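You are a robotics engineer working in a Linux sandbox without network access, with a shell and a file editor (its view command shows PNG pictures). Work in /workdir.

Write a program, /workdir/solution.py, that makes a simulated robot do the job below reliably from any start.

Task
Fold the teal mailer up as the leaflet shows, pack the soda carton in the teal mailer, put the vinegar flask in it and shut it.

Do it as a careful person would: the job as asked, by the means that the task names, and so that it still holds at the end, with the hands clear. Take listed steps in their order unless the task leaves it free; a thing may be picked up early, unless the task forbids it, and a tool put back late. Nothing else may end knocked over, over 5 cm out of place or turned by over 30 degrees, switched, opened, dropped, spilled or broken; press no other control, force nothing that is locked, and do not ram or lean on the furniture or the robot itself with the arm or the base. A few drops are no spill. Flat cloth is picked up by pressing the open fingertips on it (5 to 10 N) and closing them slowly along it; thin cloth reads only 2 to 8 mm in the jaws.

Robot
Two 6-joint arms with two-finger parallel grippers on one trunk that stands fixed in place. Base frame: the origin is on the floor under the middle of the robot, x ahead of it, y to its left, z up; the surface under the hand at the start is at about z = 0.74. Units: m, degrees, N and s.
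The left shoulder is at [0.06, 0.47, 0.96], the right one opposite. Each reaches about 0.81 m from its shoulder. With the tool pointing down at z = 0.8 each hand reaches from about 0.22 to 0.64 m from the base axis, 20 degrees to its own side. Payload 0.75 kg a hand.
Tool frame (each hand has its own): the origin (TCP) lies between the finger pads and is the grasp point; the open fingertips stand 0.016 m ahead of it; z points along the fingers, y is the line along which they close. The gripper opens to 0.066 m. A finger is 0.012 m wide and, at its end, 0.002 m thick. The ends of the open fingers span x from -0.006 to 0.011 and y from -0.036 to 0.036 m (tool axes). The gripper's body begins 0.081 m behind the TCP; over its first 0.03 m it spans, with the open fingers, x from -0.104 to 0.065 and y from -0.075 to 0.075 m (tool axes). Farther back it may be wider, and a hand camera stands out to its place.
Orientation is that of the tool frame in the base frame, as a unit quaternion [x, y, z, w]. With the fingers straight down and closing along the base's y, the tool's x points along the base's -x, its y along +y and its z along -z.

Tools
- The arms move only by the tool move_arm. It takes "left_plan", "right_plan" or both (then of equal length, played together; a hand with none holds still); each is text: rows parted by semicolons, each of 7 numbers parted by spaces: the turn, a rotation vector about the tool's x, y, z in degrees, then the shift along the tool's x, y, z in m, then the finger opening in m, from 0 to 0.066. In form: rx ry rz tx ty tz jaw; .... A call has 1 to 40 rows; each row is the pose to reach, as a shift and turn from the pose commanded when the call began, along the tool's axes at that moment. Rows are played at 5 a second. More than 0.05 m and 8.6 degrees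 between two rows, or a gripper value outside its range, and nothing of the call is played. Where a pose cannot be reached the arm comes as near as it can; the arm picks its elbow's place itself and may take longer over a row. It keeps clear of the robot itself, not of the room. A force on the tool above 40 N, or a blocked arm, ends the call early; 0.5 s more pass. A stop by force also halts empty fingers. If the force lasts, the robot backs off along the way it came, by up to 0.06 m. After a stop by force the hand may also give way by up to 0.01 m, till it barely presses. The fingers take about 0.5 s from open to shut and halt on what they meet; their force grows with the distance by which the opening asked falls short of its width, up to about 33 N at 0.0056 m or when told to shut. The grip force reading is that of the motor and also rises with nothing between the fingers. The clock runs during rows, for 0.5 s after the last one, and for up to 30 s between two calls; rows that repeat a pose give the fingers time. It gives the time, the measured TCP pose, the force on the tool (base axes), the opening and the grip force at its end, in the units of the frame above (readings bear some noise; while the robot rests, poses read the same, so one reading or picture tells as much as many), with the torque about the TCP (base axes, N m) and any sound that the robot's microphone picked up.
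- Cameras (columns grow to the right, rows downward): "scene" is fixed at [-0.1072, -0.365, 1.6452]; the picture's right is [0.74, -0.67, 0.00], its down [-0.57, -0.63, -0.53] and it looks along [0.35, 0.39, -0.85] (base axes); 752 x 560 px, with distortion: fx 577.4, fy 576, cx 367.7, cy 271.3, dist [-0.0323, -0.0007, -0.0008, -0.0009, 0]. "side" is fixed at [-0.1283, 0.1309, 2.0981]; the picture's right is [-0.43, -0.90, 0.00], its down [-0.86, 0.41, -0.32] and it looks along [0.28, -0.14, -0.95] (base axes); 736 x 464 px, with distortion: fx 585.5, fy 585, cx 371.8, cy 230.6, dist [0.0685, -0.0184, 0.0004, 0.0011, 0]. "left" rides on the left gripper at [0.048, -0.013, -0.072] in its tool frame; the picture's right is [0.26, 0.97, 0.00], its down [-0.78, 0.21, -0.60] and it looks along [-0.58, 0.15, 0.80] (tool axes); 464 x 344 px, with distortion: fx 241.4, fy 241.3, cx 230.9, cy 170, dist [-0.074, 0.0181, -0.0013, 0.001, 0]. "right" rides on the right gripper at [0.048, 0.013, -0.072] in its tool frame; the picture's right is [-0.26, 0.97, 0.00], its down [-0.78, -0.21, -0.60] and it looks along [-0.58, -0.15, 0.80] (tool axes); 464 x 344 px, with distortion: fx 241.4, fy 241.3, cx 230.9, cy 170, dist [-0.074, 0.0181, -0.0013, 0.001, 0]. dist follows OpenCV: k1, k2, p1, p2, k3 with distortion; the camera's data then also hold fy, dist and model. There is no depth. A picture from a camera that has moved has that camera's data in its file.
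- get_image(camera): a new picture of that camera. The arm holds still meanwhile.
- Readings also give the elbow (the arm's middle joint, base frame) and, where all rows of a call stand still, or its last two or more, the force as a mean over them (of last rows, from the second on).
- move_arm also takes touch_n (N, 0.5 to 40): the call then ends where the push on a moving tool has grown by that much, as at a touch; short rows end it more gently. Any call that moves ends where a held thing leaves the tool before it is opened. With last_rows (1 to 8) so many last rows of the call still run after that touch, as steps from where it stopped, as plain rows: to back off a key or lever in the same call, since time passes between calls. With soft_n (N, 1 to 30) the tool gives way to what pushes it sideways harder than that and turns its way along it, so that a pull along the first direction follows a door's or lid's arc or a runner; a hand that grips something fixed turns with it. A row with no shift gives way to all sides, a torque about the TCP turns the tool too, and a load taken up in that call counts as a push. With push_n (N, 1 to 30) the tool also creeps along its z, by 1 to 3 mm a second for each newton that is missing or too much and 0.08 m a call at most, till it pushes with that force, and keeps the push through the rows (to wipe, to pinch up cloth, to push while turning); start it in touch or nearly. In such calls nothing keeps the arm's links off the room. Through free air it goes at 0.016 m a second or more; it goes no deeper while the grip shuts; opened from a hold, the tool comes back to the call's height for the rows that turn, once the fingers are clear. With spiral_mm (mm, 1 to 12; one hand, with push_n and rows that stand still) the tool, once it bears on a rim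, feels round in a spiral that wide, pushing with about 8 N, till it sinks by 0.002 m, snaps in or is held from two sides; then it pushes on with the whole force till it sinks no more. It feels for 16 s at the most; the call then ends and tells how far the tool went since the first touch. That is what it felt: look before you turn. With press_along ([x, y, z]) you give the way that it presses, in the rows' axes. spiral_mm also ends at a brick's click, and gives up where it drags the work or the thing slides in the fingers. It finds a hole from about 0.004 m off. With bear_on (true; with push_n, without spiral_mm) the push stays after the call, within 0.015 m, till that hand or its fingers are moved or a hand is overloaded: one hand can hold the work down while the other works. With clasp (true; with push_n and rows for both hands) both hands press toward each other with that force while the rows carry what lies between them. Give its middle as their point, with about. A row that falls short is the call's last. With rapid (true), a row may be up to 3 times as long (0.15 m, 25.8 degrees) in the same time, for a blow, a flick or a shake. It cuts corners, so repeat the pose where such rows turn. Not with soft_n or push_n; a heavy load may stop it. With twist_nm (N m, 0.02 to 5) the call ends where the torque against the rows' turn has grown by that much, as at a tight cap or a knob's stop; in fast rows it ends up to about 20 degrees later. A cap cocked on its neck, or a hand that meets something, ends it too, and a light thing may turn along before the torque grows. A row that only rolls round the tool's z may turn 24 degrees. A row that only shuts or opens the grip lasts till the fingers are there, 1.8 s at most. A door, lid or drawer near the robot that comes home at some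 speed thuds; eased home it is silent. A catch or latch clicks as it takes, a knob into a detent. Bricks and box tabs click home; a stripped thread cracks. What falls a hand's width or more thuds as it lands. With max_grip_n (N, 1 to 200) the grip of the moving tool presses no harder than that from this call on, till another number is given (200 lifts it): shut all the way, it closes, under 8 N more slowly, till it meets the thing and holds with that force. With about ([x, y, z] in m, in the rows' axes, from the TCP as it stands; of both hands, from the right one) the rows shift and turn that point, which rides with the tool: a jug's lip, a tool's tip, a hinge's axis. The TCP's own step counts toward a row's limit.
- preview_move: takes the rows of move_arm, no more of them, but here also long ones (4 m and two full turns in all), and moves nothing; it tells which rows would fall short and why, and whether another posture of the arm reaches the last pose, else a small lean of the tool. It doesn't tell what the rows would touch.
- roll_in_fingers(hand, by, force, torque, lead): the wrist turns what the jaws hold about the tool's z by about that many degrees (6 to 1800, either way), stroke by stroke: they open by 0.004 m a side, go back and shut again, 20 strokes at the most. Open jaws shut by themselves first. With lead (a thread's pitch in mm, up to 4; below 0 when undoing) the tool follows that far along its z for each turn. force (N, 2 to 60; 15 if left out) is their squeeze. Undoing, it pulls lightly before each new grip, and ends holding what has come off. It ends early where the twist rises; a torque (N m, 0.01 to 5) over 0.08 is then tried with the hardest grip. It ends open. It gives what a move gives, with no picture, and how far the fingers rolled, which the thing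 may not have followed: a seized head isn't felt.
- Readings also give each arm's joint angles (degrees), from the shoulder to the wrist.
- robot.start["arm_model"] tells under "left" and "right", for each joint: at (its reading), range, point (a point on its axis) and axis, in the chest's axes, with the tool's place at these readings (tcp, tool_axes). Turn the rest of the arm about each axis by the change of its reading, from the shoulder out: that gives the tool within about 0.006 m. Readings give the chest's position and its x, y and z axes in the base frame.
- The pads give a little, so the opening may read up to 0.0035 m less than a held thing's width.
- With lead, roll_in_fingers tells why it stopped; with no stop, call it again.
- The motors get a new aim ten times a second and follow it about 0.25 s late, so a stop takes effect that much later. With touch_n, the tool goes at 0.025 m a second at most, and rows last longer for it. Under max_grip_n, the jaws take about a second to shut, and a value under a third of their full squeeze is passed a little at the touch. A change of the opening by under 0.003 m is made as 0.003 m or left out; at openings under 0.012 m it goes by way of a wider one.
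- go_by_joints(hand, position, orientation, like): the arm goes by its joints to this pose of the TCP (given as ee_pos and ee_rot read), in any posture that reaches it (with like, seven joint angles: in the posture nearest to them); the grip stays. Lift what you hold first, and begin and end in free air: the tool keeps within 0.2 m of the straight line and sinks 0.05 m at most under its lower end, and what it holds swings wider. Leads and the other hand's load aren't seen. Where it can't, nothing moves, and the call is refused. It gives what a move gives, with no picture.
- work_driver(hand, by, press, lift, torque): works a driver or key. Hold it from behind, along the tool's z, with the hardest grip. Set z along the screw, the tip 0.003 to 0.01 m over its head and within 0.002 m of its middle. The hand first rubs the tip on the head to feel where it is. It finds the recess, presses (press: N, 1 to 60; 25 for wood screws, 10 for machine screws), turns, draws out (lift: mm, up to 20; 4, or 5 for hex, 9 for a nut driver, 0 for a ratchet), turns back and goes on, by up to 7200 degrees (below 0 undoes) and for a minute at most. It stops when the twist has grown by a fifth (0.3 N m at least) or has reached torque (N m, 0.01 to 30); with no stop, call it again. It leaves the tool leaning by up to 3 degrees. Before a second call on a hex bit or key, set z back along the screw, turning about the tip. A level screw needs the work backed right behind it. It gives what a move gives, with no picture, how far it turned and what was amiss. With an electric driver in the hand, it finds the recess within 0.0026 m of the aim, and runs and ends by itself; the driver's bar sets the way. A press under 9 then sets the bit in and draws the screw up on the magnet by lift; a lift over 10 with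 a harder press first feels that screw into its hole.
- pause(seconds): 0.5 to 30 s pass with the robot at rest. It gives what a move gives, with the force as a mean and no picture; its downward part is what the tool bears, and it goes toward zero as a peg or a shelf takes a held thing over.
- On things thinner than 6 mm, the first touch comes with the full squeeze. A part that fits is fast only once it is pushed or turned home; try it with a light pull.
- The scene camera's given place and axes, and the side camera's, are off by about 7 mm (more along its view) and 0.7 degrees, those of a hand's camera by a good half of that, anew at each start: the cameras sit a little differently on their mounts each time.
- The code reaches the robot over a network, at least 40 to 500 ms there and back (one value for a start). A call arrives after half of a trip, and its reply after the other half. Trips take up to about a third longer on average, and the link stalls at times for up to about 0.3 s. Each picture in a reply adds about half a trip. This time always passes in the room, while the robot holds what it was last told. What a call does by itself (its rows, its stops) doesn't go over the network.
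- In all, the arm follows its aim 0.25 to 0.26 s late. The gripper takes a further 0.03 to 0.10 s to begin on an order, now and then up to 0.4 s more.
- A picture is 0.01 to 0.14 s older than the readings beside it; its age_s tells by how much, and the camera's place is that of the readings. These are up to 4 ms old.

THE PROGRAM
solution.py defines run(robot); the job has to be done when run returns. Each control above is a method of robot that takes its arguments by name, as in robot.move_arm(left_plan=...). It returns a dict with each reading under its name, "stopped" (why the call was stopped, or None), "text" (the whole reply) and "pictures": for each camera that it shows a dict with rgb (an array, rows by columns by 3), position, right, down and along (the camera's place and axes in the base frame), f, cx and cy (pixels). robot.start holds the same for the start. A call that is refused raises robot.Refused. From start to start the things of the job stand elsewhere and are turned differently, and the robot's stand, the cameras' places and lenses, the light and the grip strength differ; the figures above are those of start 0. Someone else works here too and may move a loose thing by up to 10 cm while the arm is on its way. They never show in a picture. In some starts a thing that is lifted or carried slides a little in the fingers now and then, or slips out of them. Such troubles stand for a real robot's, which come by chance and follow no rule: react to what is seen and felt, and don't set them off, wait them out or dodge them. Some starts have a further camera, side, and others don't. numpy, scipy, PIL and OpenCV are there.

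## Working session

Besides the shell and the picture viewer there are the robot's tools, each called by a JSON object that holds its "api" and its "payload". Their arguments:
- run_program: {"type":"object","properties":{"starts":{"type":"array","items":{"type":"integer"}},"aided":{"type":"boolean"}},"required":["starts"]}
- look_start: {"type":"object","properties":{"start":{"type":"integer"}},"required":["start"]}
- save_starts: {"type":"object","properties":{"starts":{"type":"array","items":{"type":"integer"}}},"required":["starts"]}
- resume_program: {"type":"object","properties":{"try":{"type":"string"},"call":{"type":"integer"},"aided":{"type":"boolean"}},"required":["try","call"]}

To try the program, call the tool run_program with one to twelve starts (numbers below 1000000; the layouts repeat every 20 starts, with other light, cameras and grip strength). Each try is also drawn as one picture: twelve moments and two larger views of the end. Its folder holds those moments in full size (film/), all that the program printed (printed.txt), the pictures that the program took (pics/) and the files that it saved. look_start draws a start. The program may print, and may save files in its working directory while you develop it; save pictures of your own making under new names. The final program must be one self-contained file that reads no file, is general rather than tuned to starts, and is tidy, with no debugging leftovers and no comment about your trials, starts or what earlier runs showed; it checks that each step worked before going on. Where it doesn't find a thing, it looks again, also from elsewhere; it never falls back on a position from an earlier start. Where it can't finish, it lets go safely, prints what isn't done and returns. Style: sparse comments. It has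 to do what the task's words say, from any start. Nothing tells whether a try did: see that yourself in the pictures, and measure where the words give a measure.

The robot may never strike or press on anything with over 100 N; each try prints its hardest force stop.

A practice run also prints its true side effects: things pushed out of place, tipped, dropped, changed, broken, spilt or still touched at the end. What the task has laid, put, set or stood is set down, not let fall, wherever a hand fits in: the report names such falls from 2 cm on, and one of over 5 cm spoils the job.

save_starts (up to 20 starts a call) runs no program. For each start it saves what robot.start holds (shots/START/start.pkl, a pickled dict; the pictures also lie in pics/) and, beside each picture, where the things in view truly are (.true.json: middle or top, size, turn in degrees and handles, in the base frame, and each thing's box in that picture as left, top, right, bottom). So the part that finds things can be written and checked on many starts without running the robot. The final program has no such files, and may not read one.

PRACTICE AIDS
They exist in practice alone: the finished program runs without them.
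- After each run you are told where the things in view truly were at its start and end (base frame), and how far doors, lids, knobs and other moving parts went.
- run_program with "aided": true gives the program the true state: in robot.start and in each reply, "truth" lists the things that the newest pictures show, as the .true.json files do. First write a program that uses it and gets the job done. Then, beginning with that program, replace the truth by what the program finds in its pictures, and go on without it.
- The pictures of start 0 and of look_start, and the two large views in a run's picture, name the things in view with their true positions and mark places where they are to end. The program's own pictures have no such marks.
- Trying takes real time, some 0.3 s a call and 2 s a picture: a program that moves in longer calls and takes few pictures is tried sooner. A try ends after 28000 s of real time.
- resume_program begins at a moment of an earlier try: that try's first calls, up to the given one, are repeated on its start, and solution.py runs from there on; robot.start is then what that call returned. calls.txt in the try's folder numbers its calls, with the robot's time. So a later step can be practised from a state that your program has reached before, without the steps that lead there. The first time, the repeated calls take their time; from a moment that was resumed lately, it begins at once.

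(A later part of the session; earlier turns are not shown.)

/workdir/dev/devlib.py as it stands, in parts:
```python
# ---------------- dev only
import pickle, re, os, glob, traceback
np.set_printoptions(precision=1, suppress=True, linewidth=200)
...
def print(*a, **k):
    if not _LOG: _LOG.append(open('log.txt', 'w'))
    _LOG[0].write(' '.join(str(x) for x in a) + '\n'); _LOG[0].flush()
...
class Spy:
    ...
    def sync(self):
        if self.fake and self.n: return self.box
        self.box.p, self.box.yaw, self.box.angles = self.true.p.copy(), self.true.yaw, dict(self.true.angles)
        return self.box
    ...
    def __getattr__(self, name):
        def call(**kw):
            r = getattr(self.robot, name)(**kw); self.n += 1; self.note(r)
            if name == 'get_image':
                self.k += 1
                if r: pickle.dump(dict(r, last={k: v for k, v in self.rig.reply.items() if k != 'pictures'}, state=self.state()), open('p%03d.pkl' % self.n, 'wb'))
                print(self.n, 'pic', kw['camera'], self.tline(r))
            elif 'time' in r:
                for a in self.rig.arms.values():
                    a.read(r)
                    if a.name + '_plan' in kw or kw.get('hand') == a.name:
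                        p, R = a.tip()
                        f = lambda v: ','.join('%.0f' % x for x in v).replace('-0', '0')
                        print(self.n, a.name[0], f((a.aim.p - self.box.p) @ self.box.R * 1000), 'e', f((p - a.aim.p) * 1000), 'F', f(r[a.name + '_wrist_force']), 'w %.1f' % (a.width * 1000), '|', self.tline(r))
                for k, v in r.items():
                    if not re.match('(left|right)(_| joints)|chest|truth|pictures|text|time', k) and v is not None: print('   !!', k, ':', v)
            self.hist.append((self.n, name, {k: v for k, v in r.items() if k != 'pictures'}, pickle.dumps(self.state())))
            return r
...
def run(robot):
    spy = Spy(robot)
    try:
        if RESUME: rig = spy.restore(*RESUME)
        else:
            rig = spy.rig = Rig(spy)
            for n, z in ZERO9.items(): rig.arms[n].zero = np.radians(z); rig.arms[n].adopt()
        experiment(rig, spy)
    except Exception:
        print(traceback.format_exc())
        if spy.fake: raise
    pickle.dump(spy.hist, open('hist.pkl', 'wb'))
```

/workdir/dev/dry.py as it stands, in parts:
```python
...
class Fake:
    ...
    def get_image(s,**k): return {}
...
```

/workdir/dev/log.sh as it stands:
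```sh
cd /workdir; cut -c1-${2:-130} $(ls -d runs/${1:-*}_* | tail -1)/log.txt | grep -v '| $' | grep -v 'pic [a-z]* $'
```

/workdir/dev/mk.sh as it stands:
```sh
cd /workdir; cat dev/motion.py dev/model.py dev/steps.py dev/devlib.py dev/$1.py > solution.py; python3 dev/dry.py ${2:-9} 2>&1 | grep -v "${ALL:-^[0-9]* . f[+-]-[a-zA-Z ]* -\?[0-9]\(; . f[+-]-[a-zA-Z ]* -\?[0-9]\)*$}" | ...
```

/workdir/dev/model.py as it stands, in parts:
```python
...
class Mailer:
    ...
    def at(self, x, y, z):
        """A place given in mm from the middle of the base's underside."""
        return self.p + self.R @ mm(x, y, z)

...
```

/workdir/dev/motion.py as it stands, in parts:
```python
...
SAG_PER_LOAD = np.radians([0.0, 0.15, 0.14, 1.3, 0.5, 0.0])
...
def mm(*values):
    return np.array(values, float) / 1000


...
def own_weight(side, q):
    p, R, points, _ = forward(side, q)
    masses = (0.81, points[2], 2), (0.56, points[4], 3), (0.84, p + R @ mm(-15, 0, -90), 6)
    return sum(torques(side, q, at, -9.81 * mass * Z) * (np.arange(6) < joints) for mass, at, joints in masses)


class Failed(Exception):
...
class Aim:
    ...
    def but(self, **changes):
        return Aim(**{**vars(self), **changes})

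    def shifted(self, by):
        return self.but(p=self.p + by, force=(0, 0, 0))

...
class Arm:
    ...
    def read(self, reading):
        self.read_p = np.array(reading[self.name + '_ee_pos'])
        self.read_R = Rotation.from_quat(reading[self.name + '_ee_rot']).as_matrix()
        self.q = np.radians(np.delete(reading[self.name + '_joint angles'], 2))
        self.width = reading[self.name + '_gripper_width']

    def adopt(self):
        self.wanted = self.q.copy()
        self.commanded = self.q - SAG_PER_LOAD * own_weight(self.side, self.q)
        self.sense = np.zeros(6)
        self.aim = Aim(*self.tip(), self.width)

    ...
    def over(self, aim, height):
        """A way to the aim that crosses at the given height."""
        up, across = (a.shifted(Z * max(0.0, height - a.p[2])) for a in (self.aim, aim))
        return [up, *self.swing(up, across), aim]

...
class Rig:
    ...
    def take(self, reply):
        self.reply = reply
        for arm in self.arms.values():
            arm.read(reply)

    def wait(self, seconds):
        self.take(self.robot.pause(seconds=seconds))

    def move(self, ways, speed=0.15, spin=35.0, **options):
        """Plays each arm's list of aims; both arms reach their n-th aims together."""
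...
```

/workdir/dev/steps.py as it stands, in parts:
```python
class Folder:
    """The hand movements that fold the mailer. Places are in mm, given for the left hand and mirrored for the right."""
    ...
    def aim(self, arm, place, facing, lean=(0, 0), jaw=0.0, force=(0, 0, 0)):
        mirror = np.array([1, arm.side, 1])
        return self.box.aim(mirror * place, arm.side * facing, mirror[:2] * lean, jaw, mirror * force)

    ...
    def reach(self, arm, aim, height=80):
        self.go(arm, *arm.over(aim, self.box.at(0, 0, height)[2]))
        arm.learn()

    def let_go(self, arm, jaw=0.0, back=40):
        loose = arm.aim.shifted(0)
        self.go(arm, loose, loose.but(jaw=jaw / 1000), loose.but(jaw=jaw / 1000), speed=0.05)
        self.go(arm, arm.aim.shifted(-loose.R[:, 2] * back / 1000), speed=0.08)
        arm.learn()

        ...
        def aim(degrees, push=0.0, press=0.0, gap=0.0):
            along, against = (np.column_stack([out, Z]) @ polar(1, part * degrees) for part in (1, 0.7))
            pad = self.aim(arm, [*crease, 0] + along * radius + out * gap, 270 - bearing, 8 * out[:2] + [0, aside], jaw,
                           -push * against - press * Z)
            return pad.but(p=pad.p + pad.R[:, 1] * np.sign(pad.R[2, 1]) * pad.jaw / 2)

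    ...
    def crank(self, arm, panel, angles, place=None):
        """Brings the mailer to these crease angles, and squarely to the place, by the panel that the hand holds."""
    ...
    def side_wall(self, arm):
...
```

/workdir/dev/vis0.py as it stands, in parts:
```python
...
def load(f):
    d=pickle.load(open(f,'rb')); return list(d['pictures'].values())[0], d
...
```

```bash
cd /workdir; cat runs/029_start9/log.txt | cut -c1-400 | tail -42; cat dev/check.py; cat dev/dry.py
```

```text
75 l -62,46,73 e 1,0,0 F 2,-2,-4 w 29.8 | 
76 l -20,150,110 e 0,0,3 F 5,-8,-2 w 65.7 | box 363,-0,0.0
77 pic left 
78 r 25,-90,13 e 2,0,0 F 0,1,5 w 1.8 | RBE 90 BW 91 box 366,1,0.0
79 r 25,-90,13 e 1,1,0 F 2,2,12 w 1.8 | RBE 91 BW 92
80 pic left 
81 l -12,228,12 e 1,1,0 F -1,-1,4 w 0.0 | 
82 l -12,212,9 e 0,2,-2 F -4,3,4 w 0.0 | 
83 l -12,203,25 e 1,4,-3 F -1,5,-5 w 0.0 | LWT 1 LOW 21 tilt 0/0
84 l -12,187,48 e 1,2,-1 F 0,2,-6 w 0.0 | LIW 4 LWT 5 LOW 32 tilt 0/1
85 l -12,169,70 e 3,2,-1 F 1,2,-6 w 0.0 | LIW 7 LWT 8 LOW 43
86 l -12,143,88 e 1,3,-1 F 0,2,-6 w 0.0 | LOW 58 box 365,0,0.0
87 l -12,114,99 e 12,20,-3 F -7,20,6 w 0.0 | LIW 9 ROW 1 LWT 9 LOW 60 LBE 88 tilt 2/3 box 369,-4,-1.0
88 l -12,83,99 e 16,30,-6 F -11,28,7 w 0.0 | RBE 97 LIW 11 LWT 11 LOW 59 tilt 1/2 box 378,-27,2.0
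89 l -12,77,89 e 15,32,-2 F -13,31,14 w 12.0 | RBE 103 LIW 15 ROW 0 LWT 16 LOW 54 tilt 0/0 box 381,-38,3.5
90 l -12,85,73 e 19,23,0 F -1,12,10 w 48.8 | RBE 108 LIW 17 LWT 40 LOW 41 box 386,-53,5.0
91 l -12,84,57 e 0,2,1 F -2,2,4 w 54.2 | RBE 104 LWT 91 LOW 55 LLW 1 box 368,-32,8.5
92 l -12,82,44 e 0,-2,15 F -13,19,23 w 42.4 | RBE 103 LIW 16 LWT 97 LOW 53 LFE 95 box 364,-28,9.0
93 l -12,81,33 e 2,-6,29 F 4,-4,2 w 34.7 | LWT 96 LOW 54 LFE 94 box 365,-29,9.0
   !! stopped : stopped in row 2 (left hand): the force on the tool passed its limit at 40 N (the readings are from after the stop); the commanded pose is now the measured one
   !! stops so far : 1, the hardest at 40 N
   !! stopped in row 2 (left hand) : the force on the tool passed its limit at 40 N (the readings are from after the stop); the commanded pose is now the measured one
Traceback (most recent call last):
  File "solution.py", line 549, in run
    experiment(rig, spy)
    ~~~~~~~~~~^^^^^^^^^^
  File "solution.py", line 577, in experiment
    f.side_wall(B)
    ~~~~~~~~~~~^^^
  File "solution.py", line 459, in side_wall
    self.go(arm, aim(61, 48, 12, 0, 43), aim(64, 35, 8, 0, 35), aim(68, 22, 3, 0, 30), aim(70, 12, 0, 0, 27), speed=0.04)
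    ~~~~~~~^^^^^^^^^^^^^^^^^^^^^^^^^^^^^^^^^^^^^^^^^^^^^^^^^^^^^^^^^^^^^^^^^^^^^^^^^^^^^^^^^^^^^^^^^^^^^^^^^^^^^^^^^^^^^^
  File "solution.py", line 574, in go2
    for x in a: go(arm, x, **k)
                ~~^^^^^^^^^^^^^
  File "solution.py", line 307, in go
    self.rig.move({arm: aims}, **options)
    ~~~~~~~~~~~~~^^^^^^^^^^^^^^^^^^^^^^^^
  File "solution.py", line 222, in move
    raise Failed(f'a move ended early: {why}')
<run_path>.Failed: a move ended early: stopped in row 2 (left hand): the force on the tool passed its limit at 40 N (the readings are from after the stop); the commanded pose is now the measured one

"""Offline clearance model of the grippers (mm, from the fingertips; d = distance behind the tips)."""
import numpy as np, cv2
def boxpts(lo,hi,step=4):
    ax=[np.linspace(a,b,max(2,int((b-a)/step)+1)) for a,b in zip(lo,hi)]; out=[]
    for k in range(3):
        for v in (lo[k],hi[k]):
            g=list(ax); g[k]=np.array([v]); out.append(np.stack(np.meshgrid(*g,indexing='ij'),-1).reshape(-1,3))
    return np.vstack(out)
BOXES={'rail':((-35.5,-75,-121),(19.5,75,-91)),'d405':((-112.5,-22,-151),(-57.5,22,-106)),'cam':((38,-24,-105),(62.5,24,-80)),
       'mount':((-60,-18,-150),(45,18,-105)),'motor':((-25,-30,-216),(25,30,-121))}
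FIX={k:boxpts(*v) for k,v in BOXES.items()}
def finger(sign,jaw):
    out=[]
    for d in np.arange(0,92,2.0):
        t=np.interp(d,[0,20,40,70,92],[2,9,18,26,28]); w=np.interp(d,[0,65,92],[4,28,28])
        for y in np.linspace(0,t,max(2,int(t/3)+1)):
            ww=w*(1-0.5*y/t) if d>10 else w
            xs=np.linspace(-ww,ww,max(3,int(ww/1.5))) if y in (0,t) else (-ww,ww)
            out+=[(x,sign*(jaw/2+y),-d) for x in xs]
    return np.array(out)
F0={s:finger(s,0) for s in (1,-1)}
def parts(aim):
    j=aim.jaw*1000
    P=dict(FIX); P['f+']=F0[1]+[0,j/2,0]; P['f-']=F0[-1]-[0,j/2,0]
    return {k:aim.p+v@aim.R.T/1000 for k,v in P.items()}
def polydist(q,poly):
    a=poly[:,:2]; b=np.roll(a,-1,0); e=b-a; w=q[:,None,:2]-a
    t=np.clip((w*e).sum(-1)/(e*e).sum(-1),0,1); d=np.linalg.norm(w-t[...,None]*e,axis=-1).min(1)
    cross=((a[:,1]>q[:,None,1])!=(b[:,1]>q[:,None,1]))&(q[:,None,0]<a[:,0]+(q[:,None,1]-a[:,1])*e[:,0]/np.where(e[:,1]==0,1,e[:,1]))
    d[cross.sum(1)%2==1]=0
    return np.hypot(d,q[:,2])-0.0015
def boxdist(q,lo,hi):
    d=np.maximum(np.array(lo)-q,q-np.array(hi)); return np.where(d.max(1)>0,np.linalg.norm(np.maximum(d,0),axis=1),d.max(1))
def clearances(S,aims,box):
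    """{(hand, part, obstacle): mm}"""
    from scipy.spatial import cKDTree
    out={}; PP={h:parts(a) for h,a in aims.items()}; F=box.frames() if box else {}
    for h,P in PP.items():
        for k,q in P.items():
            if k[0]!='f': out[h,k,'board']=q[:,2].min()-0.749
            out[h,k,'plate']=boxdist(q,(-0.3,-0.6,0.783),(0.178,0.6,0.833)).min()
            lo,hi=q.min(0),q.max(0)
            for n,(R,p) in F.items():
                poly=S.PANELS[n][3]; W=poly@R.T+p
                if np.any(W.min(0)>hi+0.015) or np.any(W.max(0)<lo-0.015): continue
                out[h,k,n if isinstance(n,str) else n[0]+'LR'[n[1]<0]]=polydist((q-p)@R,poly).min()
    if len(PP)==2:
        for k,q in PP['left'].items():
            T=cKDTree(q[::2])
            for k2,q2 in PP['right'].items():
                if np.any(q.min(0)>q2.max(0)+0.03) or np.any(q.max(0)<q2.min(0)-0.03): continue
                out['left',k,'right '+k2]=T.query(q2[::2],distance_upper_bound=0.05)[0].min()
    return {k:v*1000 for k,v in out.items()}
def draw(S,aims,box,views=((0,90),(180,15),(270,15)),size=420,scale=900):
    ims=[]; c=box.p+[0,0,0.07]
    for az,el in views:
        n=S.turn(S.Z,az)@S.turn(S.Y,-el)@S.X; u=S.turn(S.Z,az)@S.Y; 
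        if el==90: u=-S.Y
        v=np.cross(n,u); im=np.full((size,size,3),235,np.uint8)
        px=lambda P:np.stack([size/2+scale*(P-c)@u,size/2-scale*(P-c)@v],-1).round().astype(np.int32)
        items=[]
        B=np.array([[x,y,z] for x in (0.0,0.178) for y in (-.6,.6) for z in (.783,.833)])
        cv2.polylines(im,[cv2.convexHull(px(B))],True,(150,150,150))
        for name,(R,p) in box.frames().items():
            W=S.PANELS[name][3]@R.T+p; items.append(((W@n).mean(),px(W),(170,160,40) if R[:,2]@n>0 else (110,100,20)))
        for h,a in aims.items():
            for k,q in parts(a).items(): items.append(((q@n).mean(),cv2.convexHull(px(q)),(60,60,200) if h=='right' else (60,160,60)))
        for _,p,col in sorted(items,key=lambda t:t[0]):
            ov=im.copy(); cv2.fillPoly(ov,[p],col); im=cv2.addWeighted(im,.5,ov,.5,0); cv2.polylines(im,[p],True,(0,0,0),1,cv2.LINE_AA)
        ims.append(im)
    return np.hstack(ims)
import sys, pickle, importlib.util, os, json, glob
import numpy as np, cv2
sys.path.insert(0,'/workdir/dev'); import check
from scipy.spatial.transform import Rotation
spec=importlib.util.spec_from_file_location('solution','/workdir/solution.py'); S=importlib.util.module_from_spec(spec); spec.loader.exec_module(S)
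rigs=[]; oi=S.Rig.__init__
def ni(self,*a): oi(self,*a); rigs.append(self)
S.Rig.__init__=ni
played={}; orows=S.Arm.rows
def nrows(self,aims): played[self.name]=aims; return orows(self,aims)
S.Arm.rows=nrows
DRAW=[int(x) for x in os.environ.get('DRAW','').split(',') if x]; ims=[]; told={}
class Fake:
    fake=1
    def __init__(s,n):
        s.start=pickle.load(open(f'/workdir/shots/{n}/start.pkl','rb')); s.start.pop('arm_model'); s.t=0
        s.start['truth']=[t for f in glob.glob(f'/workdir/shots/{n}/pics/*.true.json') for t in json.load(open(f))['things']]
    def move_arm(s,**k):
        r=dict(s.start); r.pop('truth'); rig=rigs[-1]; spy=rig.robot; n=0
        for key,v in k.items():
            if key.endswith('_plan'):
                A=np.array([[float(x) for x in row.split()] for row in ('0 0 0 0 0 0 0;'+v).split(';')]); R=Rotation.from_rotvec(A[:,:3],degrees=True)
                assert np.degrees((R[:-1].inv()*R[1:]).magnitude()).max()<8.6 and np.linalg.norm(np.diff(A[:,3:6],axis=0),axis=1).max()<0.05, 'row too long'
                n=len(A)-1
        for h,a in rig.arms.items():
            if h+'_plan' in k:
                Q=np.degrees([a.joints_for(x) for x in played[h]]); mg=np.minimum(Q-np.degrees(S.LIMITS[:,0]),np.degrees(S.LIMITS[:,1])-Q).min(0)
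                if Q[:,4].min()<17 or mg.min()<6 or Q[:,2].min()<35: print(spy.n+1,h,'JOINTS q5min %.0f q3min %.0f margins'%(Q[:,4].min(),Q[:,2].min()),mg.round())
        if n and not os.environ.get('NOCHECK'):
            worst={}
            for i in sorted({*range(n-1,-1,-3)}):
                aims={h:(played[h][i] if h+'_plan' in k else a.aim) for h,a in rig.arms.items()}
                for key,d in check.clearances(S,aims,spy.box if i==n-1 else None).items(): worst[key]=min(worst.get(key,999),d)
            lim=lambda key: 2 if key[1][0]=='f' and key[2] not in ('plate',) and key[2][:5]!='right' else 20 if key[2][:5]=='right' else 10
            w={key:round(d) for key,d in worst.items() if d<lim(key) and key[2]!='base'}
            new={key:d for key,d in w.items() if told.get(key)!=d}; told.clear(); told.update(w)
            if new: print(spy.n+1,'; '.join(f'{a[0]} {b}-{c} {d}' for (a,b,c),d in new.items()))
        if spy.n+1 in DRAW: ims.append(check.draw(S,{h:a.aim for h,a in rig.arms.items()},spy.box))
        s.t+=k.get('seconds') or n*0.2+0.9; r['time']=s.t
        for a in rig.arms.values():
            r[a.name+'_joint angles']=np.insert(np.degrees(a.wanted),2,0); r[a.name+'_gripper_width']=a.aim.jaw
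        return r
    pause=move_arm
    def get_image(s,**k): return {}
os.makedirs('/tmp/dry',exist_ok=True); os.chdir('/tmp/dry')
f=Fake(int(sys.argv[1]) if len(sys.argv)>1 else 9)
try: S.run(f)
finally:
    if ims: cv2.imwrite('/tmp/d.png',np.vstack(ims))
print('dry ok',round(f.t),'s',rigs[-1].robot.n,'calls')
```

View /workdir/runs/029_start9/film.png

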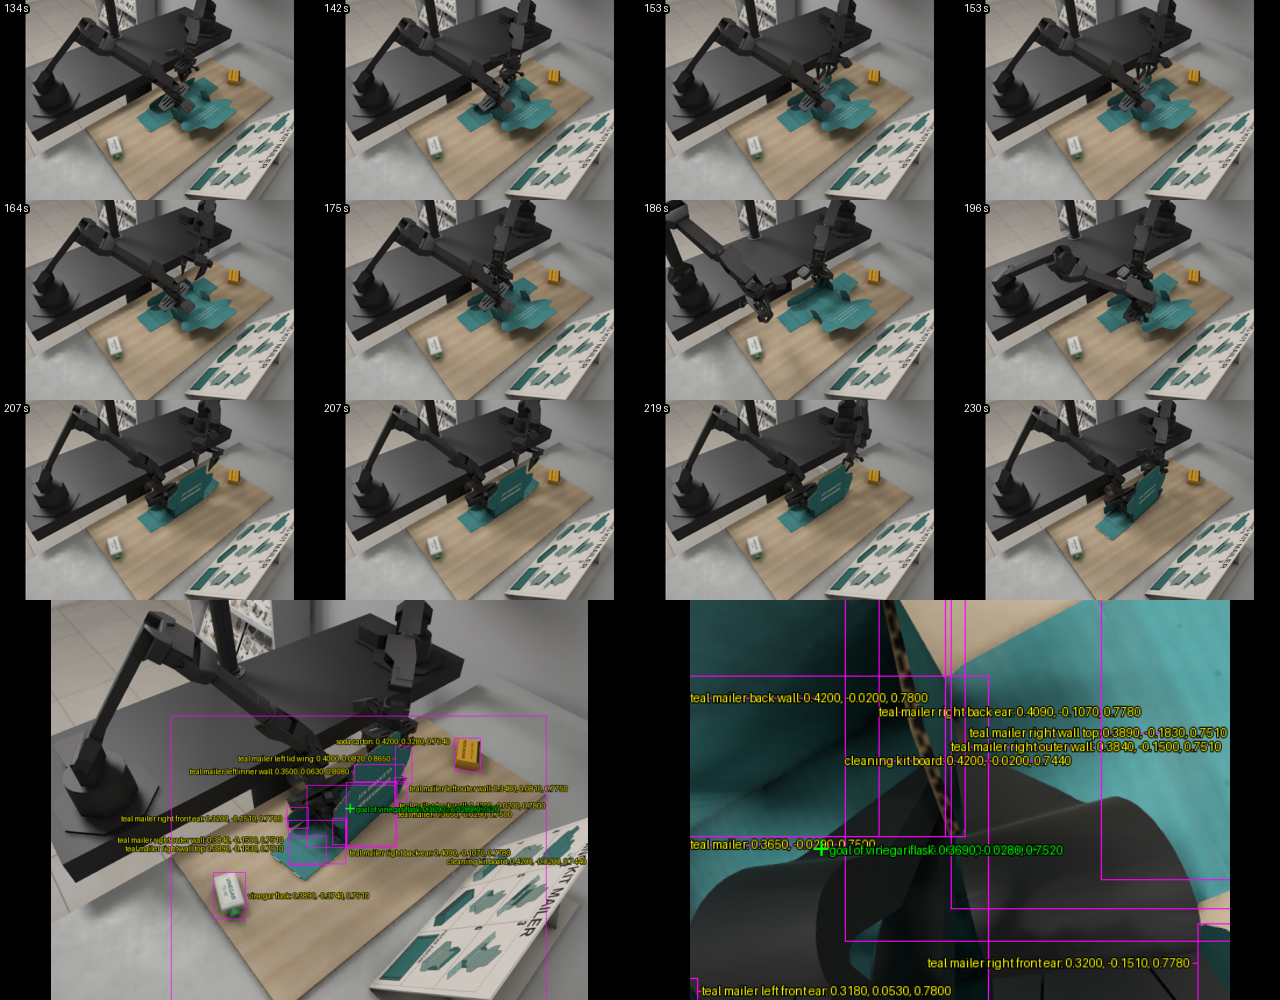

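```bash
cd /workdir
cat > dev/e15.py <<'EOF'
RESUME = (29, 77)
def experiment(rig, spy):
    B, A, box = rig.left, rig.right, spy.box
    f = Folder(rig, box)
    def look(*arms):
        for a in arms: spy.get_image(camera=getattr(a, 'name', a))
        spy.sync()
    def view(arm):
        f.reach(arm, f.aim(arm, (-20, 150, 110), 100, (-10, 20), 66), 100); look(arm)
    ear = 'back ear', A.side
    f.crank(A, ear, {'back': 87, ear: 90})
    f.go(A, A.aim.but(force=-12 * Z)); look(B)
    go = f.go
    def go2(arm, *a, **k):
        for x in a: go(arm, x, **k)
    f.reach = lambda arm, aim, h=80: go(arm, *arm.over(aim, box.at(0, 0, h)[2]))
    f.go = go2
    f.side_wall(B)
    f.go = go
    f.let_go(B, 30, 70); view(B)
EOF
NOCHECK=1 sh dev/mk.sh e15 9 5
```

```text
dry ok 40 s 103 calls
```

{"api": "resume_program", "payload": {"try": "029_start9", "call": 77, "aided": true}}

```text
start 9: the program ran to its end; ended at 236 s after 20 calls; force stops 0; side effects: ck box right back ear is still touched; ck box left side is still touched; ck box left inner is still touched; picture: runs/030_start9/film.png
truly, at the start (base frame, m): teal mailer middle [0.342, -0.02, 0.75], turned -90.0 degrees; soda carton middle [0.42, 0.328, 0.764], turned 124.0 degrees; teal mailer inside top [0.346, -0.02, 0.752], turned -90.0 degrees; vinegar flask middle [0.389, -0.374, 0.761], turned -18.0 degrees; teal mailer left wall top middle [0.342, 0.136, 0.75], turned to -0.0 degrees (shut 90.0, open 0.0); teal mailer left inner wall middle [0.342, 0.168, 0.75], turned to -0.0 degrees (shut 90.0, open 0.0); teal mailer left outer wall middle [0.342, 0.103, 0.75], turned to 0.0 degrees (shut 90.0, open 0.0); teal mailer left front ear middle [0.257, 0.095, 0.75],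 turned to -0.0 degrees (shut 90.0, open 0.0); teal mailer left back ear middle [0.427, 0.095, 0.75], turned to 0.0 degrees (shut 90.0, open 0.0); teal mailer right inner wall middle [0.342, -0.208, 0.75], turned to -0.0 degrees (shut 90.0, open 0.0); teal mailer right wall top middle [0.342, -0.176, 0.75], turned to -0.0 degrees (shut 90.0, open 0.0); teal mailer right back ear middle [0.427, -0.135, 0.75], turned to 0.0 degrees (shut 90.0, open 0.0); teal mailer right outer wall middle [0.342, -0.143, 0.75], turned to 0.0 degrees (shut 90.0, open 0.0); teal mailer front wall middle [0.256, -0.02, 0.75], turned to 0.0 degrees (shut 90.0, open 0.0); teal mailer back wall middle [0.428, -0.02, 0.75], turned to -0.0 degrees (shut 90.0, open 0.0); teal mailer right lid wing middle [0.513, -0.124, 0.75], turned to 0.0 degrees (shut 90.0, open 0.0)
truly, at the end (base frame, m): teal mailer middle [0.359, -0.004, 0.751], turned -87.0 degrees; soda carton middle [0.42, 0.328, 0.764], turned 124.0 degrees; teal mailer inside top [0.363, -0.004, 0.752], turned -87.0 degrees; vinegar flask middle [0.389, -0.374, 0.761], turned -18.0 degrees; teal mailer left outer wall middle [0.354, 0.089, 0.78], turned to 90.0 degrees (shut 90.0, open 0.0); teal mailer left inner wall middle [0.354, 0.083, 0.783], turned to 109.8 degrees (shut 90.0, open 0.0); teal mailer right back ear middle [0.396, -0.09, 0.779], turned to 94.0 degrees (shut 90.0, open 0.0); teal mailer left front ear middle [0.321, 0.084, 0.78], turned to 89.6 degrees (shut 90.0, open 0.0); teal mailer left wall top middle [0.354, 0.086, 0.811], turned to 70.3 degrees (shut 90.0, open 0.0); teal mailer left back ear middle [0.386, 0.088, 0.779], turned to 89.6 degrees (shut 90.0, open 0.0); teal mailer right outer wall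 middle [0.367, -0.127, 0.751], turned to 0.6 degrees (shut 90.0, open 0.0); teal mailer right wall top middle [0.369, -0.16, 0.751], turned to -0.0 degrees (shut 90.0, open 0.0); teal mailer right front ear middle [0.303, -0.122, 0.778], turned to -12.4 degrees (shut 90.0, open 0.0); cleaning kit board middle [0.42, -0.02, 0.744], turned -90.0 degrees; teal mailer back wall middle [0.416, -0.001, 0.78], turned to 90.1 degrees (shut 90.0, open 0.0); teal mailer right lid wing middle [0.423, -0.104, 0.865], turned to 0.1 degrees (shut 90.0, open 0.0)
truly, parts that move: teal mailer left wall top turns from 90 (shut) to 0 (open) degrees: -0 at the start, -0 to 98.8 on the way, 70.3 at the end; teal mailer left inner wall turns from 90 (shut) to 0 (open) degrees: -0 at the start, -0 to 109.8 on the way, 109.8 at the end; teal mailer left outer wall turns from 90 (shut) to 0 (open) degrees: 0 at the start, 0 to 90.5 on the way, 90 at the end; teal mailer left front ear turns from 90 (shut) to 0 (open) degrees: -0 at the start, -27.9 to 172 on the way, 89.6 at the end; teal mailer left back ear turns from 90 (shut) to 0 (open) degrees: 0 at the start, 0 to 90.4 on the way, 89.6 at the end; teal mailer right inner wall turns from 90 (shut) to 0 (open) degrees: -0 at the start, -0 to -0 on the way, -0 at the end; teal mailer right wall top turns from 90 (shut) to 0 (open) degrees: -0 at the start, -0 to -0 on the way, -0 at the end; teal mailer right back ear turns from 90 (shut) to 0 (open) degrees: 0 at the start, 0 to 94.5 on the way, 94 at the end
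```

```bash
cd /workdir; sh dev/log.sh '*' 170 | head -50
```

```text
78 r 26,-90,16 e 1,1,0 F 2,3,6 w 1.8 | RBE 90 RFE -12 BW 87 LFE 90 tilt 0/1 carton 420,328,764/124/0 flask 389,-374,761/-18/0 board 420,-20,744/-90/0 box 365,1,0.0
79 r 26,-90,16 e 1,0,-1 F 2,2,13 w 1.8 | RBE 89
81 l -12,228,12 e 2,1,0 F 0,-1,4 w 0.0 | LOW 16 FW 86
83 l -12,203,25 e 0,3,-2 F -2,3,-6 w 0.0 | LWT 1 LOW 21 tilt 0/0
84 l -12,187,48 e 1,3,-1 F 0,3,-6 w 0.0 | RBE 90 LIW 4 LWT 5 LOW 32 BW 88 tilt 0/1
85 l -12,169,70 e 1,2,-2 F -1,2,-6 w 0.0 | RBE 91 LIW 7 LWT 7 LOW 43 box 363,-0,1.0
86 l -12,143,88 e 1,2,-1 F 0,2,-6 w 0.0 | RBE 92 LWT 8 LOW 57 LBE 87 tilt 1/1 box 361,-2,2.5
87 l -12,114,99 e 0,3,-2 F -6,8,1 w 0.0 | RBE 93 LIW 6 LWT 7 LOW 72 tilt 0/1 box 360,-3,3.5
88 l -12,83,99 e 1,4,-2 F -4,9,2 w 0.0 | LIW 5 LWT 6 LOW 90 LBE 89 box 359,-3,3.5
89 l -12,77,89 e 1,3,0 F -5,8,4 w 15.1 | LIW 12 LWT 23 LBE 90 tilt 0/0
90 l -12,85,73 e 2,-2,4 F 0,-1,5 w 50.0 | RBE 94 LWT 46 BW 89 box 358,-4,4.5
91 l -12,84,57 e 3,-2,5 F 0,-1,5 w 53.2 | LWT 71 LBE 89
92 l -12,82,44 e 3,-5,8 F -4,5,8 w 42.9 | LWT 91 LIW 14 LOW 89 LFE 104 LLW -1
93 l -12,81,33 e 1,-2,4 F -3,7,4 w 35.2 | LWT 98 LIW 41 LFE 93
94 l -12,83,21 e 0,-3,2 F -4,5,4 w 29.6 | LIW 58 LFE 91 FW 88
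95 l -12,84,12 e -1,-5,4 F -3,4,6 w 27.0 | LIW 61 LFE 90
96 l -12,86,12 e -1,-6,4 F 4,-7,1 w 22.3 | LIW 77 LOW 88 LFE 89 LWT 87 FW 86 box 358,-4,4.0
97 l -12,90,12 e 2,-3,5 F 2,-2,0 w 8.7 | LOW 90 LIW 109 LWT 70 BW 90 tilt 0/1 box 359,-4,3.5
   !! stopped : stopped in row 1 (left hand): the held thing left the tool; the commanded pose is now the measured one
   !! stopped in row 1 (left hand) : the held thing left the tool; the commanded pose is now the measured one
Traceback (most recent call last):
  File "solution.py", line 549, in run
    experiment(rig, spy)
    ~~~~~~~~~~^^^^^^^^^^
  File "solution.py", line 571, in experiment
    f.side_wall(B)
    ~~~~~~~~~~~^^^
  File "solution.py", line 461, in side_wall
    self.go(arm, aim(76, 12, 0, 0, 19), aim(84, 12, 0, 0, 11), aim(87, 12, 0, 0, 5), aim(87, 12, 0, 0, 5), speed=0.04)
    ~~~~~~~^^^^^^^^^^^^^^^^^^^^^^^^^^^^^^^^^^^^^^^^^^^^^^^^^^^^^^^^^^^^^^^^^^^^^^^^^^^^^^^^^^^^^^^^^^^^^^^^^^^^^^^^^^^
  File "solution.py", line 568, in go2
    for x in a: go(arm, x, **k)
                ~~^^^^^^^^^^^^^
  File "solution.py", line 307, in go
    self.rig.move({arm: aims}, **options)
    ~~~~~~~~~~~~~^^^^^^^^^^^^^^^^^^^^^^^^
  File "solution.py", line 222, in move
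    raise Failed(f'a move ended early: {why}')
<run_path>.Failed: a move ended early: stopped in row 1 (left hand): the held thing left the tool; the commanded pose is now the measured one
```

```bash
cd /workdir; python3 - <<'EOF'
import pickle
for run,calls in (('030',(95,96,97)),('029',(91,92,93))):
    H=pickle.load(open(f'runs/{run}_start9/hist.pkl','rb'))
    for n,name,r,_ in H:
        if n in calls: print(run,n,r['time'],r['right_ee_pos'],r['right_wrist_force'],r['right_gripper_width'],r['left_gripper_width'],r['left_gripper_force'])
print(H[-1][2]['text'])
EOF
```

```text
030 95 232.8 [0.3727, -0.0782, 0.777] [0.1, 0.7, 12.0] 0.0018 0.027 1.6
030 96 234.1 [0.3726, -0.0783, 0.7768] [0.9, 0.4, 12.6] 0.0018 0.0223 20.1
030 97 236.1 [0.3723, -0.079, 0.7765] [0.3, 0.8, 1.2] 0.0018 0.0087 25.8
029 91 227.0 [0.3869, -0.0966, 0.774] [0.6, -8.8, 16.3] 0.0019 0.0542 0.0
029 92 228.3 [0.3835, -0.0926, 0.7737] [1.7, -6.8, 14.8] 0.0019 0.0424 0.0
029 93 229.7 [0.3839, -0.0932, 0.7741] [1.3, 0.0, 1.3] 0.0018 0.0347 0.1
time: 229.7
left_ee_pos: [0.3524, 0.0793, 0.821]
left_ee_rot: [0.995, -0.003, 0.048, 0.089]
left_wrist_force: [4.1, -4.4, 2.0]
left_moment: [0.06, 0.03, 0.04]
left_gripper_width: 0.0347
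left_gripper_force: 0.1
left_joint angles: [52.4, 30.3, 0.0, 94.7, 2.7, 43.5, -129.7]
left_elbow: [0.184, 0.3091, 1.189]
right_ee_pos: [0.3839, -0.0932, 0.7741]
right_ee_rot: [0.949, 0.029, 0.314, 0.009]
right_wrist_force: [1.3, 0.0, 1.3]
right_moment: [0.0, 0.17, -0.01]
right_gripper_width: 0.0018
right_gripper_force: 33.3
right_joint angles: [61.4, 37.9, 0.0, 100.9, -59.0, 37.6, -74.8]
right_elbow: [0.1709, -0.2669, 1.1599]
left joints allow a turn about the tool's z of: [40.0, -300.0]
chest position: [-0.0001, -0.0001, 0.96]
chest axes: [[1.0, 0.0, 0.0001], [0.0, 1.0, 0.0], [-0.0001, 0.0, 1.0]]
stops so far: 1, the hardest at 40 N
stopped in row 2 (left hand): the force on the tool passed its limit at 40 N (the readings are from after the stop); the commanded pose is now the measured one
```

View /workdir/runs/030_start9/film.png

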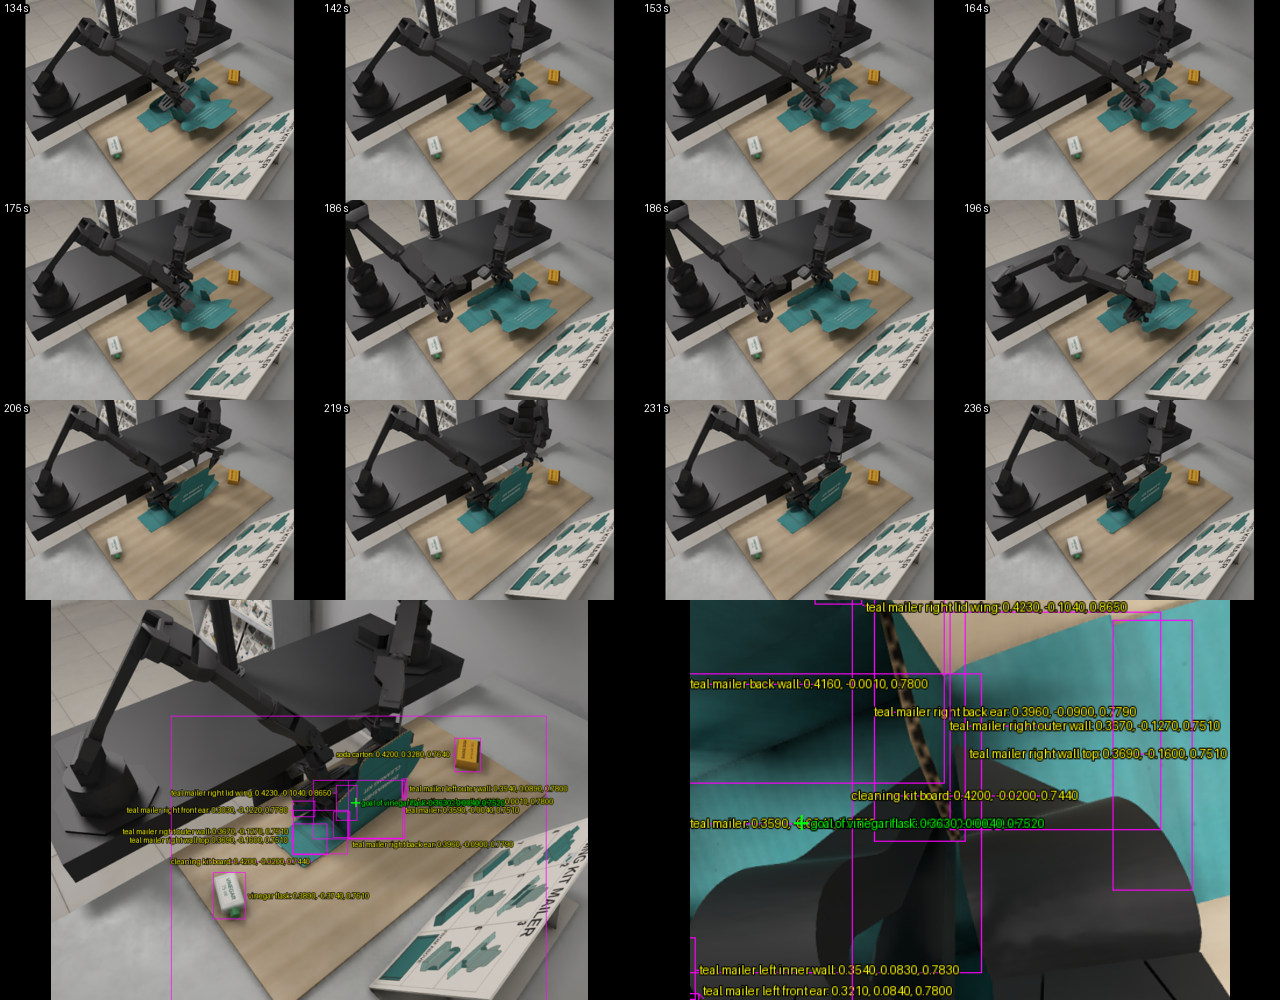

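```bash
cd /workdir; python3 - <<'EOF'
s=open('dev/motion.py').read()
s=s.replace("""            if why:
                raise Failed(f'a move ended early: {why}')
""","""            if why:
                for arm in self.arms.values():
                    arm.commanded = arm.q.copy()
                if 'left the tool' not in why:
                    raise Failed(f'a move ended early: {why}')
                self.move({arm: [arm.aim] for arm in self.arms.values()})
""")
open('dev/motion.py','w').write(s)
s=open('dev/devlib.py').read()
s=s.replace("""if not re.match('(left|right)(_| joints)|chest|truth|pictures|text|time', k) and v is not None: print('   !!', k, ':', v)""","""if not re.match('(left|right)(_| joints)|chest|truth|pictures|text|time|stopped in|stops so', k) and v is not None: print('   !!', k, ':', v)""")
s=s.replace("""'w %.1f' % (a.width * 1000), '|'""","""'w %.1f/%.0f' % (a.width * 1000, r[a.name + '_gripper_force']), '|'""")
s=s.replace("print(traceback.format_exc())","print(traceback.format_exc() if spy.fake else ' / '.join(traceback.format_exc().splitlines()[-1:] + [f'{t.name}:{t.lineno}' for t in traceback.extract_tb(sys.exc_info()[2])]))").replace("import pickle, re,","import sys, pickle, re,")
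open('dev/devlib.py','w').write(s)
EOF
cat > dev/head.py <<'EOF'
def experiment(rig, spy):
    B, A, box = rig.left, rig.right, spy.box
    f = Folder(rig, box)
    def look(*arms):
        for a in arms: spy.get_image(camera=getattr(a, 'name', a))
        spy.sync()
    def view(arm):
        f.reach(arm, f.aim(arm, (-20, 150, 110), 100, (-10, 20), 66), 100); look(arm)
    def stepwise(step, *args):
        go, reach = f.go, f.reach
        f.reach = lambda arm, aim, h=80: go(arm, *arm.over(aim, box.at(0, 0, h)[2]))
        f.go = lambda arm, *a, **k: [go(arm, x, **k) for x in a]
        step(*args); f.go, f.reach = go, reach
    ear = 'back ear', A.side
EOF
cat > dev/x.sh <<'EOF'
# usage: sh dev/x.sh RUN CALL < body   (body indented by 4)
cd /workdir; if [ "$1" = 0 ]; then echo "RESUME = None" > dev/ex.py; else echo "RESUME = ($1, $2)" > dev/ex.py; fi; cat dev/head.py - >> dev/ex.py; sh dev/mk.sh ex 9 ${3:-12}
EOF
NOCHECK=1 sh dev/x.sh 30 97 <<'EOF'
    for a in (A, B): a.commanded = a.q.copy()
    rig.move({A: [A.aim], B: [B.aim]}); look(B)
    f.go(B, B.aim.but(jaw=0.0), B.aim.but(jaw=0.0), max_grip_n=2)
    rig.wait(1)
    f.go(B, B.aim.but(jaw=0.013), max_grip_n=200)
    f.go(B, B.aim.but(jaw=0.018))
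    f.go(B, B.aim.but(jaw=0.03)); look(B)
    f.let_go(B, 30, 70); view(B)
EOF
```

```text
dry ok 15 s 109 calls
```

{"api": "resume_program", "payload": {"try": "030_start9", "call": 97, "aided": true}}

```text
start 9: the program ran to its end; ended at 255 s after 12 calls; force stops 0; side effects: ck box right back ear is still touched; picture: runs/031_start9/film.png
truly, at the start (base frame, m): teal mailer middle [0.342, -0.02, 0.75], turned -90.0 degrees; soda carton middle [0.42, 0.328, 0.764], turned 124.0 degrees; teal mailer inside top [0.346, -0.02, 0.752], turned -90.0 degrees; vinegar flask middle [0.389, -0.374, 0.761], turned -18.0 degrees; teal mailer left wall top middle [0.342, 0.136, 0.75], turned to -0.0 degrees (shut 90.0, open 0.0); teal mailer left inner wall middle [0.342, 0.168, 0.75], turned to -0.0 degrees (shut 90.0, open 0.0); teal mailer left outer wall middle [0.342, 0.103, 0.75], turned to 0.0 degrees (shut 90.0, open 0.0); teal mailer left front ear middle [0.257, 0.095, 0.75], turned to -0.0 degrees (shut 90.0, open 0.0); teal mailer left back ear middle [0.427, 0.095, 0.75], turned to 0.0 degrees (shut 90.0, open 0.0); teal mailer right inner wall middle [0.342, -0.208, 0.75], turned to -0.0 degrees (shut 90.0, open 0.0); teal mailer right wall top middle [0.342, -0.176, 0.75], turned to -0.0 degrees (shut 90.0, open 0.0); teal mailer right back ear middle [0.427, -0.135, 0.75], turned to 0.0 degrees (shut 90.0, open 0.0); teal mailer right outer wall middle [0.342, -0.143, 0.75], turned to 0.0 degrees (shut 90.0, open 0.0); teal mailer front wall middle [0.256, -0.02, 0.75], turned to 0.0 degrees (shut 90.0, open 0.0); teal mailer back wall middle [0.428, -0.02, 0.75], turned to -0.0 degrees (shut 90.0, open 0.0); teal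 mailer right lid wing middle [0.513, -0.124, 0.75], turned to 0.0 degrees (shut 90.0, open 0.0)
truly, at the end (base frame, m): teal mailer middle [0.361, -0.001, 0.751], turned -89.0 degrees; soda carton middle [0.42, 0.328, 0.764], turned 124.0 degrees; teal mailer inside top [0.365, -0.001, 0.753], turned -89.0 degrees; vinegar flask middle [0.389, -0.374, 0.761], turned -18.0 degrees; teal mailer right back ear middle [0.395, -0.09, 0.779], turned to 91.6 degrees (shut 90.0, open 0.0); teal mailer right outer wall middle [0.365, -0.124, 0.751], turned to 0.9 degrees (shut 90.0, open 0.0); teal mailer right wall top middle [0.366, -0.157, 0.751], turned to -0.0 degrees (shut 90.0, open 0.0); teal mailer right front ear middle [0.301, -0.118, 0.778], turned to -12.4 degrees (shut 90.0, open 0.0); cleaning kit board middle [0.42, -0.02, 0.744], turned -90.0 degrees; teal mailer left lid wing middle [0.417, 0.103, 0.867], turned to -1.5 degrees (shut 90.0, open 0.0); teal mailer left wall top middle [0.359, 0.088, 0.812], turned to 69.6 degrees (shut 90.0, open 0.0); teal mailer back wall middle [0.418, 0.0, 0.781], turned to 90.0 degrees (shut 90.0, open 0.0); teal mailer right lid wing middle [0.422, -0.104, 0.865], turned to 0.1 degrees (shut 90.0, open 0.0); teal mailer right inner wall middle [0.366, -0.19, 0.751], turned to -0.0 degrees (shut 90.0, open 0.0); teal mailer front wall middle [0.303, -0.003, 0.78], turned to 86.2 degrees (shut 90.0, open 0.0); teal mailer left outer wall middle [0.359, 0.092, 0.781], turned to 89.8 degrees (shut 90.0, open 0.0)
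truly, parts that move: teal mailer left wall top turns from 90 (shut) to 0 (open) degrees: -0 at the start, -0 to 98.8 on the way, 69.6 at the end; teal mailer left inner wall turns from 90 (shut) to 0 (open) degrees: -0 at the start, -0 to 110.1 on the way, 108.8 at the end; teal mailer left outer wall turns from 90 (shut) to 0 (open) degrees: 0 at the start, 0 to 90.5 on the way, 89.8 at the end; teal mailer left front ear turns from 90 (shut) to 0 (open) degrees: -0 at the start, -0 to 104.4 on the way, 89.5 at the end; teal mailer left back ear turns from 90 (shut) to 0 (open) degrees: 0 at the start, 0 to 90.4 on the way, 89.5 at the end; teal mailer right inner wall turns from 90 (shut) to 0 (open) degrees: -0 at the start, -0 to -0 on the way, -0 at the end; teal mailer right wall top turns from 90 (shut) to 0 (open) degrees: -0 at the start, -0 to -0 on the way, -0 at the end; teal mailer right back ear turns from 90 (shut) to 0 (open) degrees: 0 at the start, 0 to 94.5 on the way, 91.6 at the end
```

```bash
cd /workdir; sh dev/log.sh '*' 170 | head -50; python3 dev/mont.py last 3 1.0 'p*'
```

```text
98 l -12,90,12 e 4,-1,7 F 2,-2,-8 w 8.6/25 | LOW 90 LIW 110 RBE 92 LFE 89 LWT 70 LBE 89 RFE -12 BW 90 tilt 1/2 carton 420,328,764/124/0 flask 389,-374,761/-18/0 board 420
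100 l -4,93,12 e 6,-1,8 F -1,-1,-1 w 9.3/4 | LIW 109 ROW 1 box 361,-2,2.0
102 l -4,93,12 e 6,0,10 F 0,0,-5 w 13.3/0 | LOW 89 RBE 91 LWT 69 ROW 0 box 361,-1,2.0
103 l -4,93,12 e 6,-1,10 F 0,-3,-4 w 18.3/0 | tilt 1/1 box 362,-1,1.5
104 l -4,93,12 e 6,-2,10 F -1,2,-4 w 30.3/0 | tilt 0/1 box 361,-2,1.5
106 l -6,92,12 e 6,-2,11 F 0,0,-4 w 30.3/0 | LIW 108
107 l -11,92,82 e 3,-4,10 F 1,1,-4 w 30.3/0 | LLW -1
108 l -20,150,110 e 4,-4,9 F 4,-7,-2 w 64.3/0 | FW 86 box 362,-2,1.5
```

View /tmp/a.png

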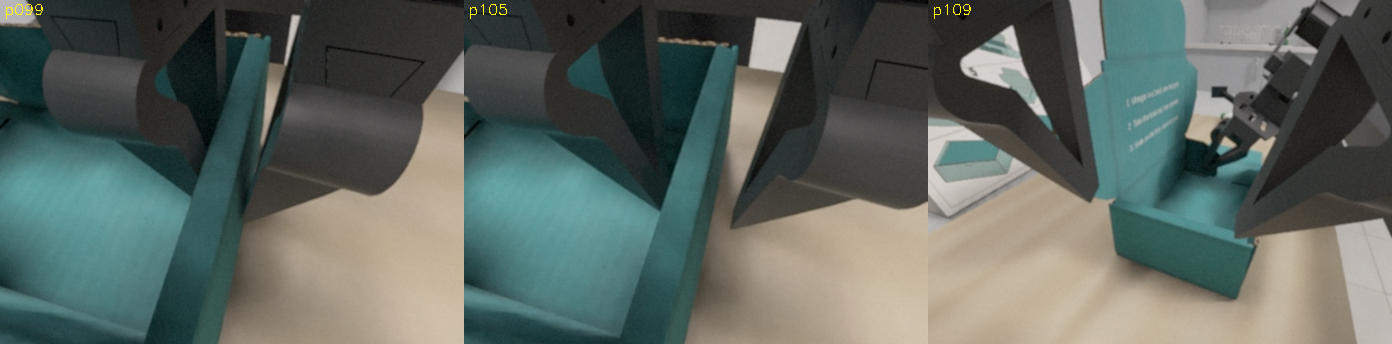

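```bash
cd /workdir; python3 - <<'EOF'
import pickle
for run in ('030','031'):
    H=pickle.load(open(f'runs/{run}_start9/hist.pkl','rb'))
    for n,name,r,_ in H:
        t=r.get('text','')
        if 'click' in t or 'sound' in t or 'heard' in t: print(run,n,t[-300:])
print([ (t['name'],t) for t in H[-1][2]['truth'] if 'inner' in t['name'] or t['name']=='teal mailer' or 'inside' in t['name']])
EOF
cat runs/031_start9/calls.txt | tail -16 | cut -c1-200; python3 - <<'EOF'
import pickle,cv2,glob
import numpy as np
fs=sorted(glob.glob('/workdir/runs/031_start9/film/*'))
print(fs)
im=cv2.imread(fs[-1]); print(im.shape)
EOF
```

```text
[('teal mailer', {'name': 'teal mailer', 'centre': [0.361, -0.001, 0.751], 'size': [0.186, 0.113, 0.003], 'yaw': -89.0, 'tilt': 0, 'foot_top_z': [0.749, 0.753]}), ('teal mailer inside', {'name': 'teal mailer inside', 'top': [0.365, -0.001, 0.753], 'size': [0.142, 0.086], 'yaw': -89.0}), ('teal mailer right inner wall', {'name': 'teal mailer right inner wall', 'centre': [0.366, -0.19, 0.751], 'handles': [[0.367, -0.211, 0.752]], 'moves': 'turns', 'axis': [-1.0, -0.03, 0.0], 'pivot': [0.366, -0.161, 0.751], 'now': -0.0, 'shut_open': [90.0, 0.0]})]
94 231.0 s move_arm
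95 232.8 s move_arm
96 234.1 s move_arm
97 236.1 s move_arm
98 237.3 s move_arm
99 237.7 s get_image
100 239.2 s move_arm
101 241.2 s pause
102 242.9 s move_arm
103 244.2 s move_arm
104 245.5 s move_arm
105 245.9 s get_image
106 247.6 s move_arm
107 249.6 s move_arm
108 254.3 s move_arm
109 254.6 s get_image
['/workdir/runs/031_start9/film/00_203s.png', '/workdir/runs/031_start9/film/01_203s.png', '/workdir/runs/031_start9/film/02_214s.png', '/workdir/runs/031_start9/film/03_214s.png', '/workdir/runs/031_start9/film/04_225s.png', '/workdir/runs/031_start9/film/05_225s.png', '/workdir/runs/031_start9/film/06_237s.png', '/workdir/runs/031_start9/film/07_237s.png', '/workdir/runs/031_start9/film/08_254s.png', '/workdir/runs/031_start9/film/09_254s.png', '/workdir/runs/031_start9/film/10_255s.png', '/workdir/runs/031_start9/film/11_255s.png']
(400, 640, 3)
```

```bash
cd /workdir; python3 - <<'EOF'
s=open('dev/motion.py').read()
s=s.replace("""                    arm.commanded = arm.q.copy()
""","""                    arm.halt()
""")
s=s.replace("""    def adopt(self):
        self.wanted = self.q.copy()
        self.commanded = self.q - SAG_PER_LOAD * own_weight(self.side, self.q)
""","""    def halt(self):
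        self.commanded = self.q - SAG_PER_LOAD * own_weight(self.side, self.q)

    def adopt(self):
        self.halt()
        self.wanted = self.q.copy()
""")
open('dev/motion.py','w').write(s)
EOF
NOCHECK=1 sh dev/x.sh 30 97 <<'EOF'
    for a in (A, B): a.halt()
    rig.move({A: [A.aim], B: [B.aim]})
    f.let_go(B, 30, 70); view(B)
    down = f.aim(B, (-5, 88, 64), 90, (-12, 0), 50)
    f.reach(B, down.shifted(mm(0, 0, 12))); look(B)
    f.go(B, down, speed=0.03)
    for n in (4, 8, 12, 16, 22, 28):
        f.go(B, down.but(force=-n * Z))
    f.let_go(B, 50, 30); look(B); view(B)
EOF
```

```text
dry ok 27 s 116 calls
```

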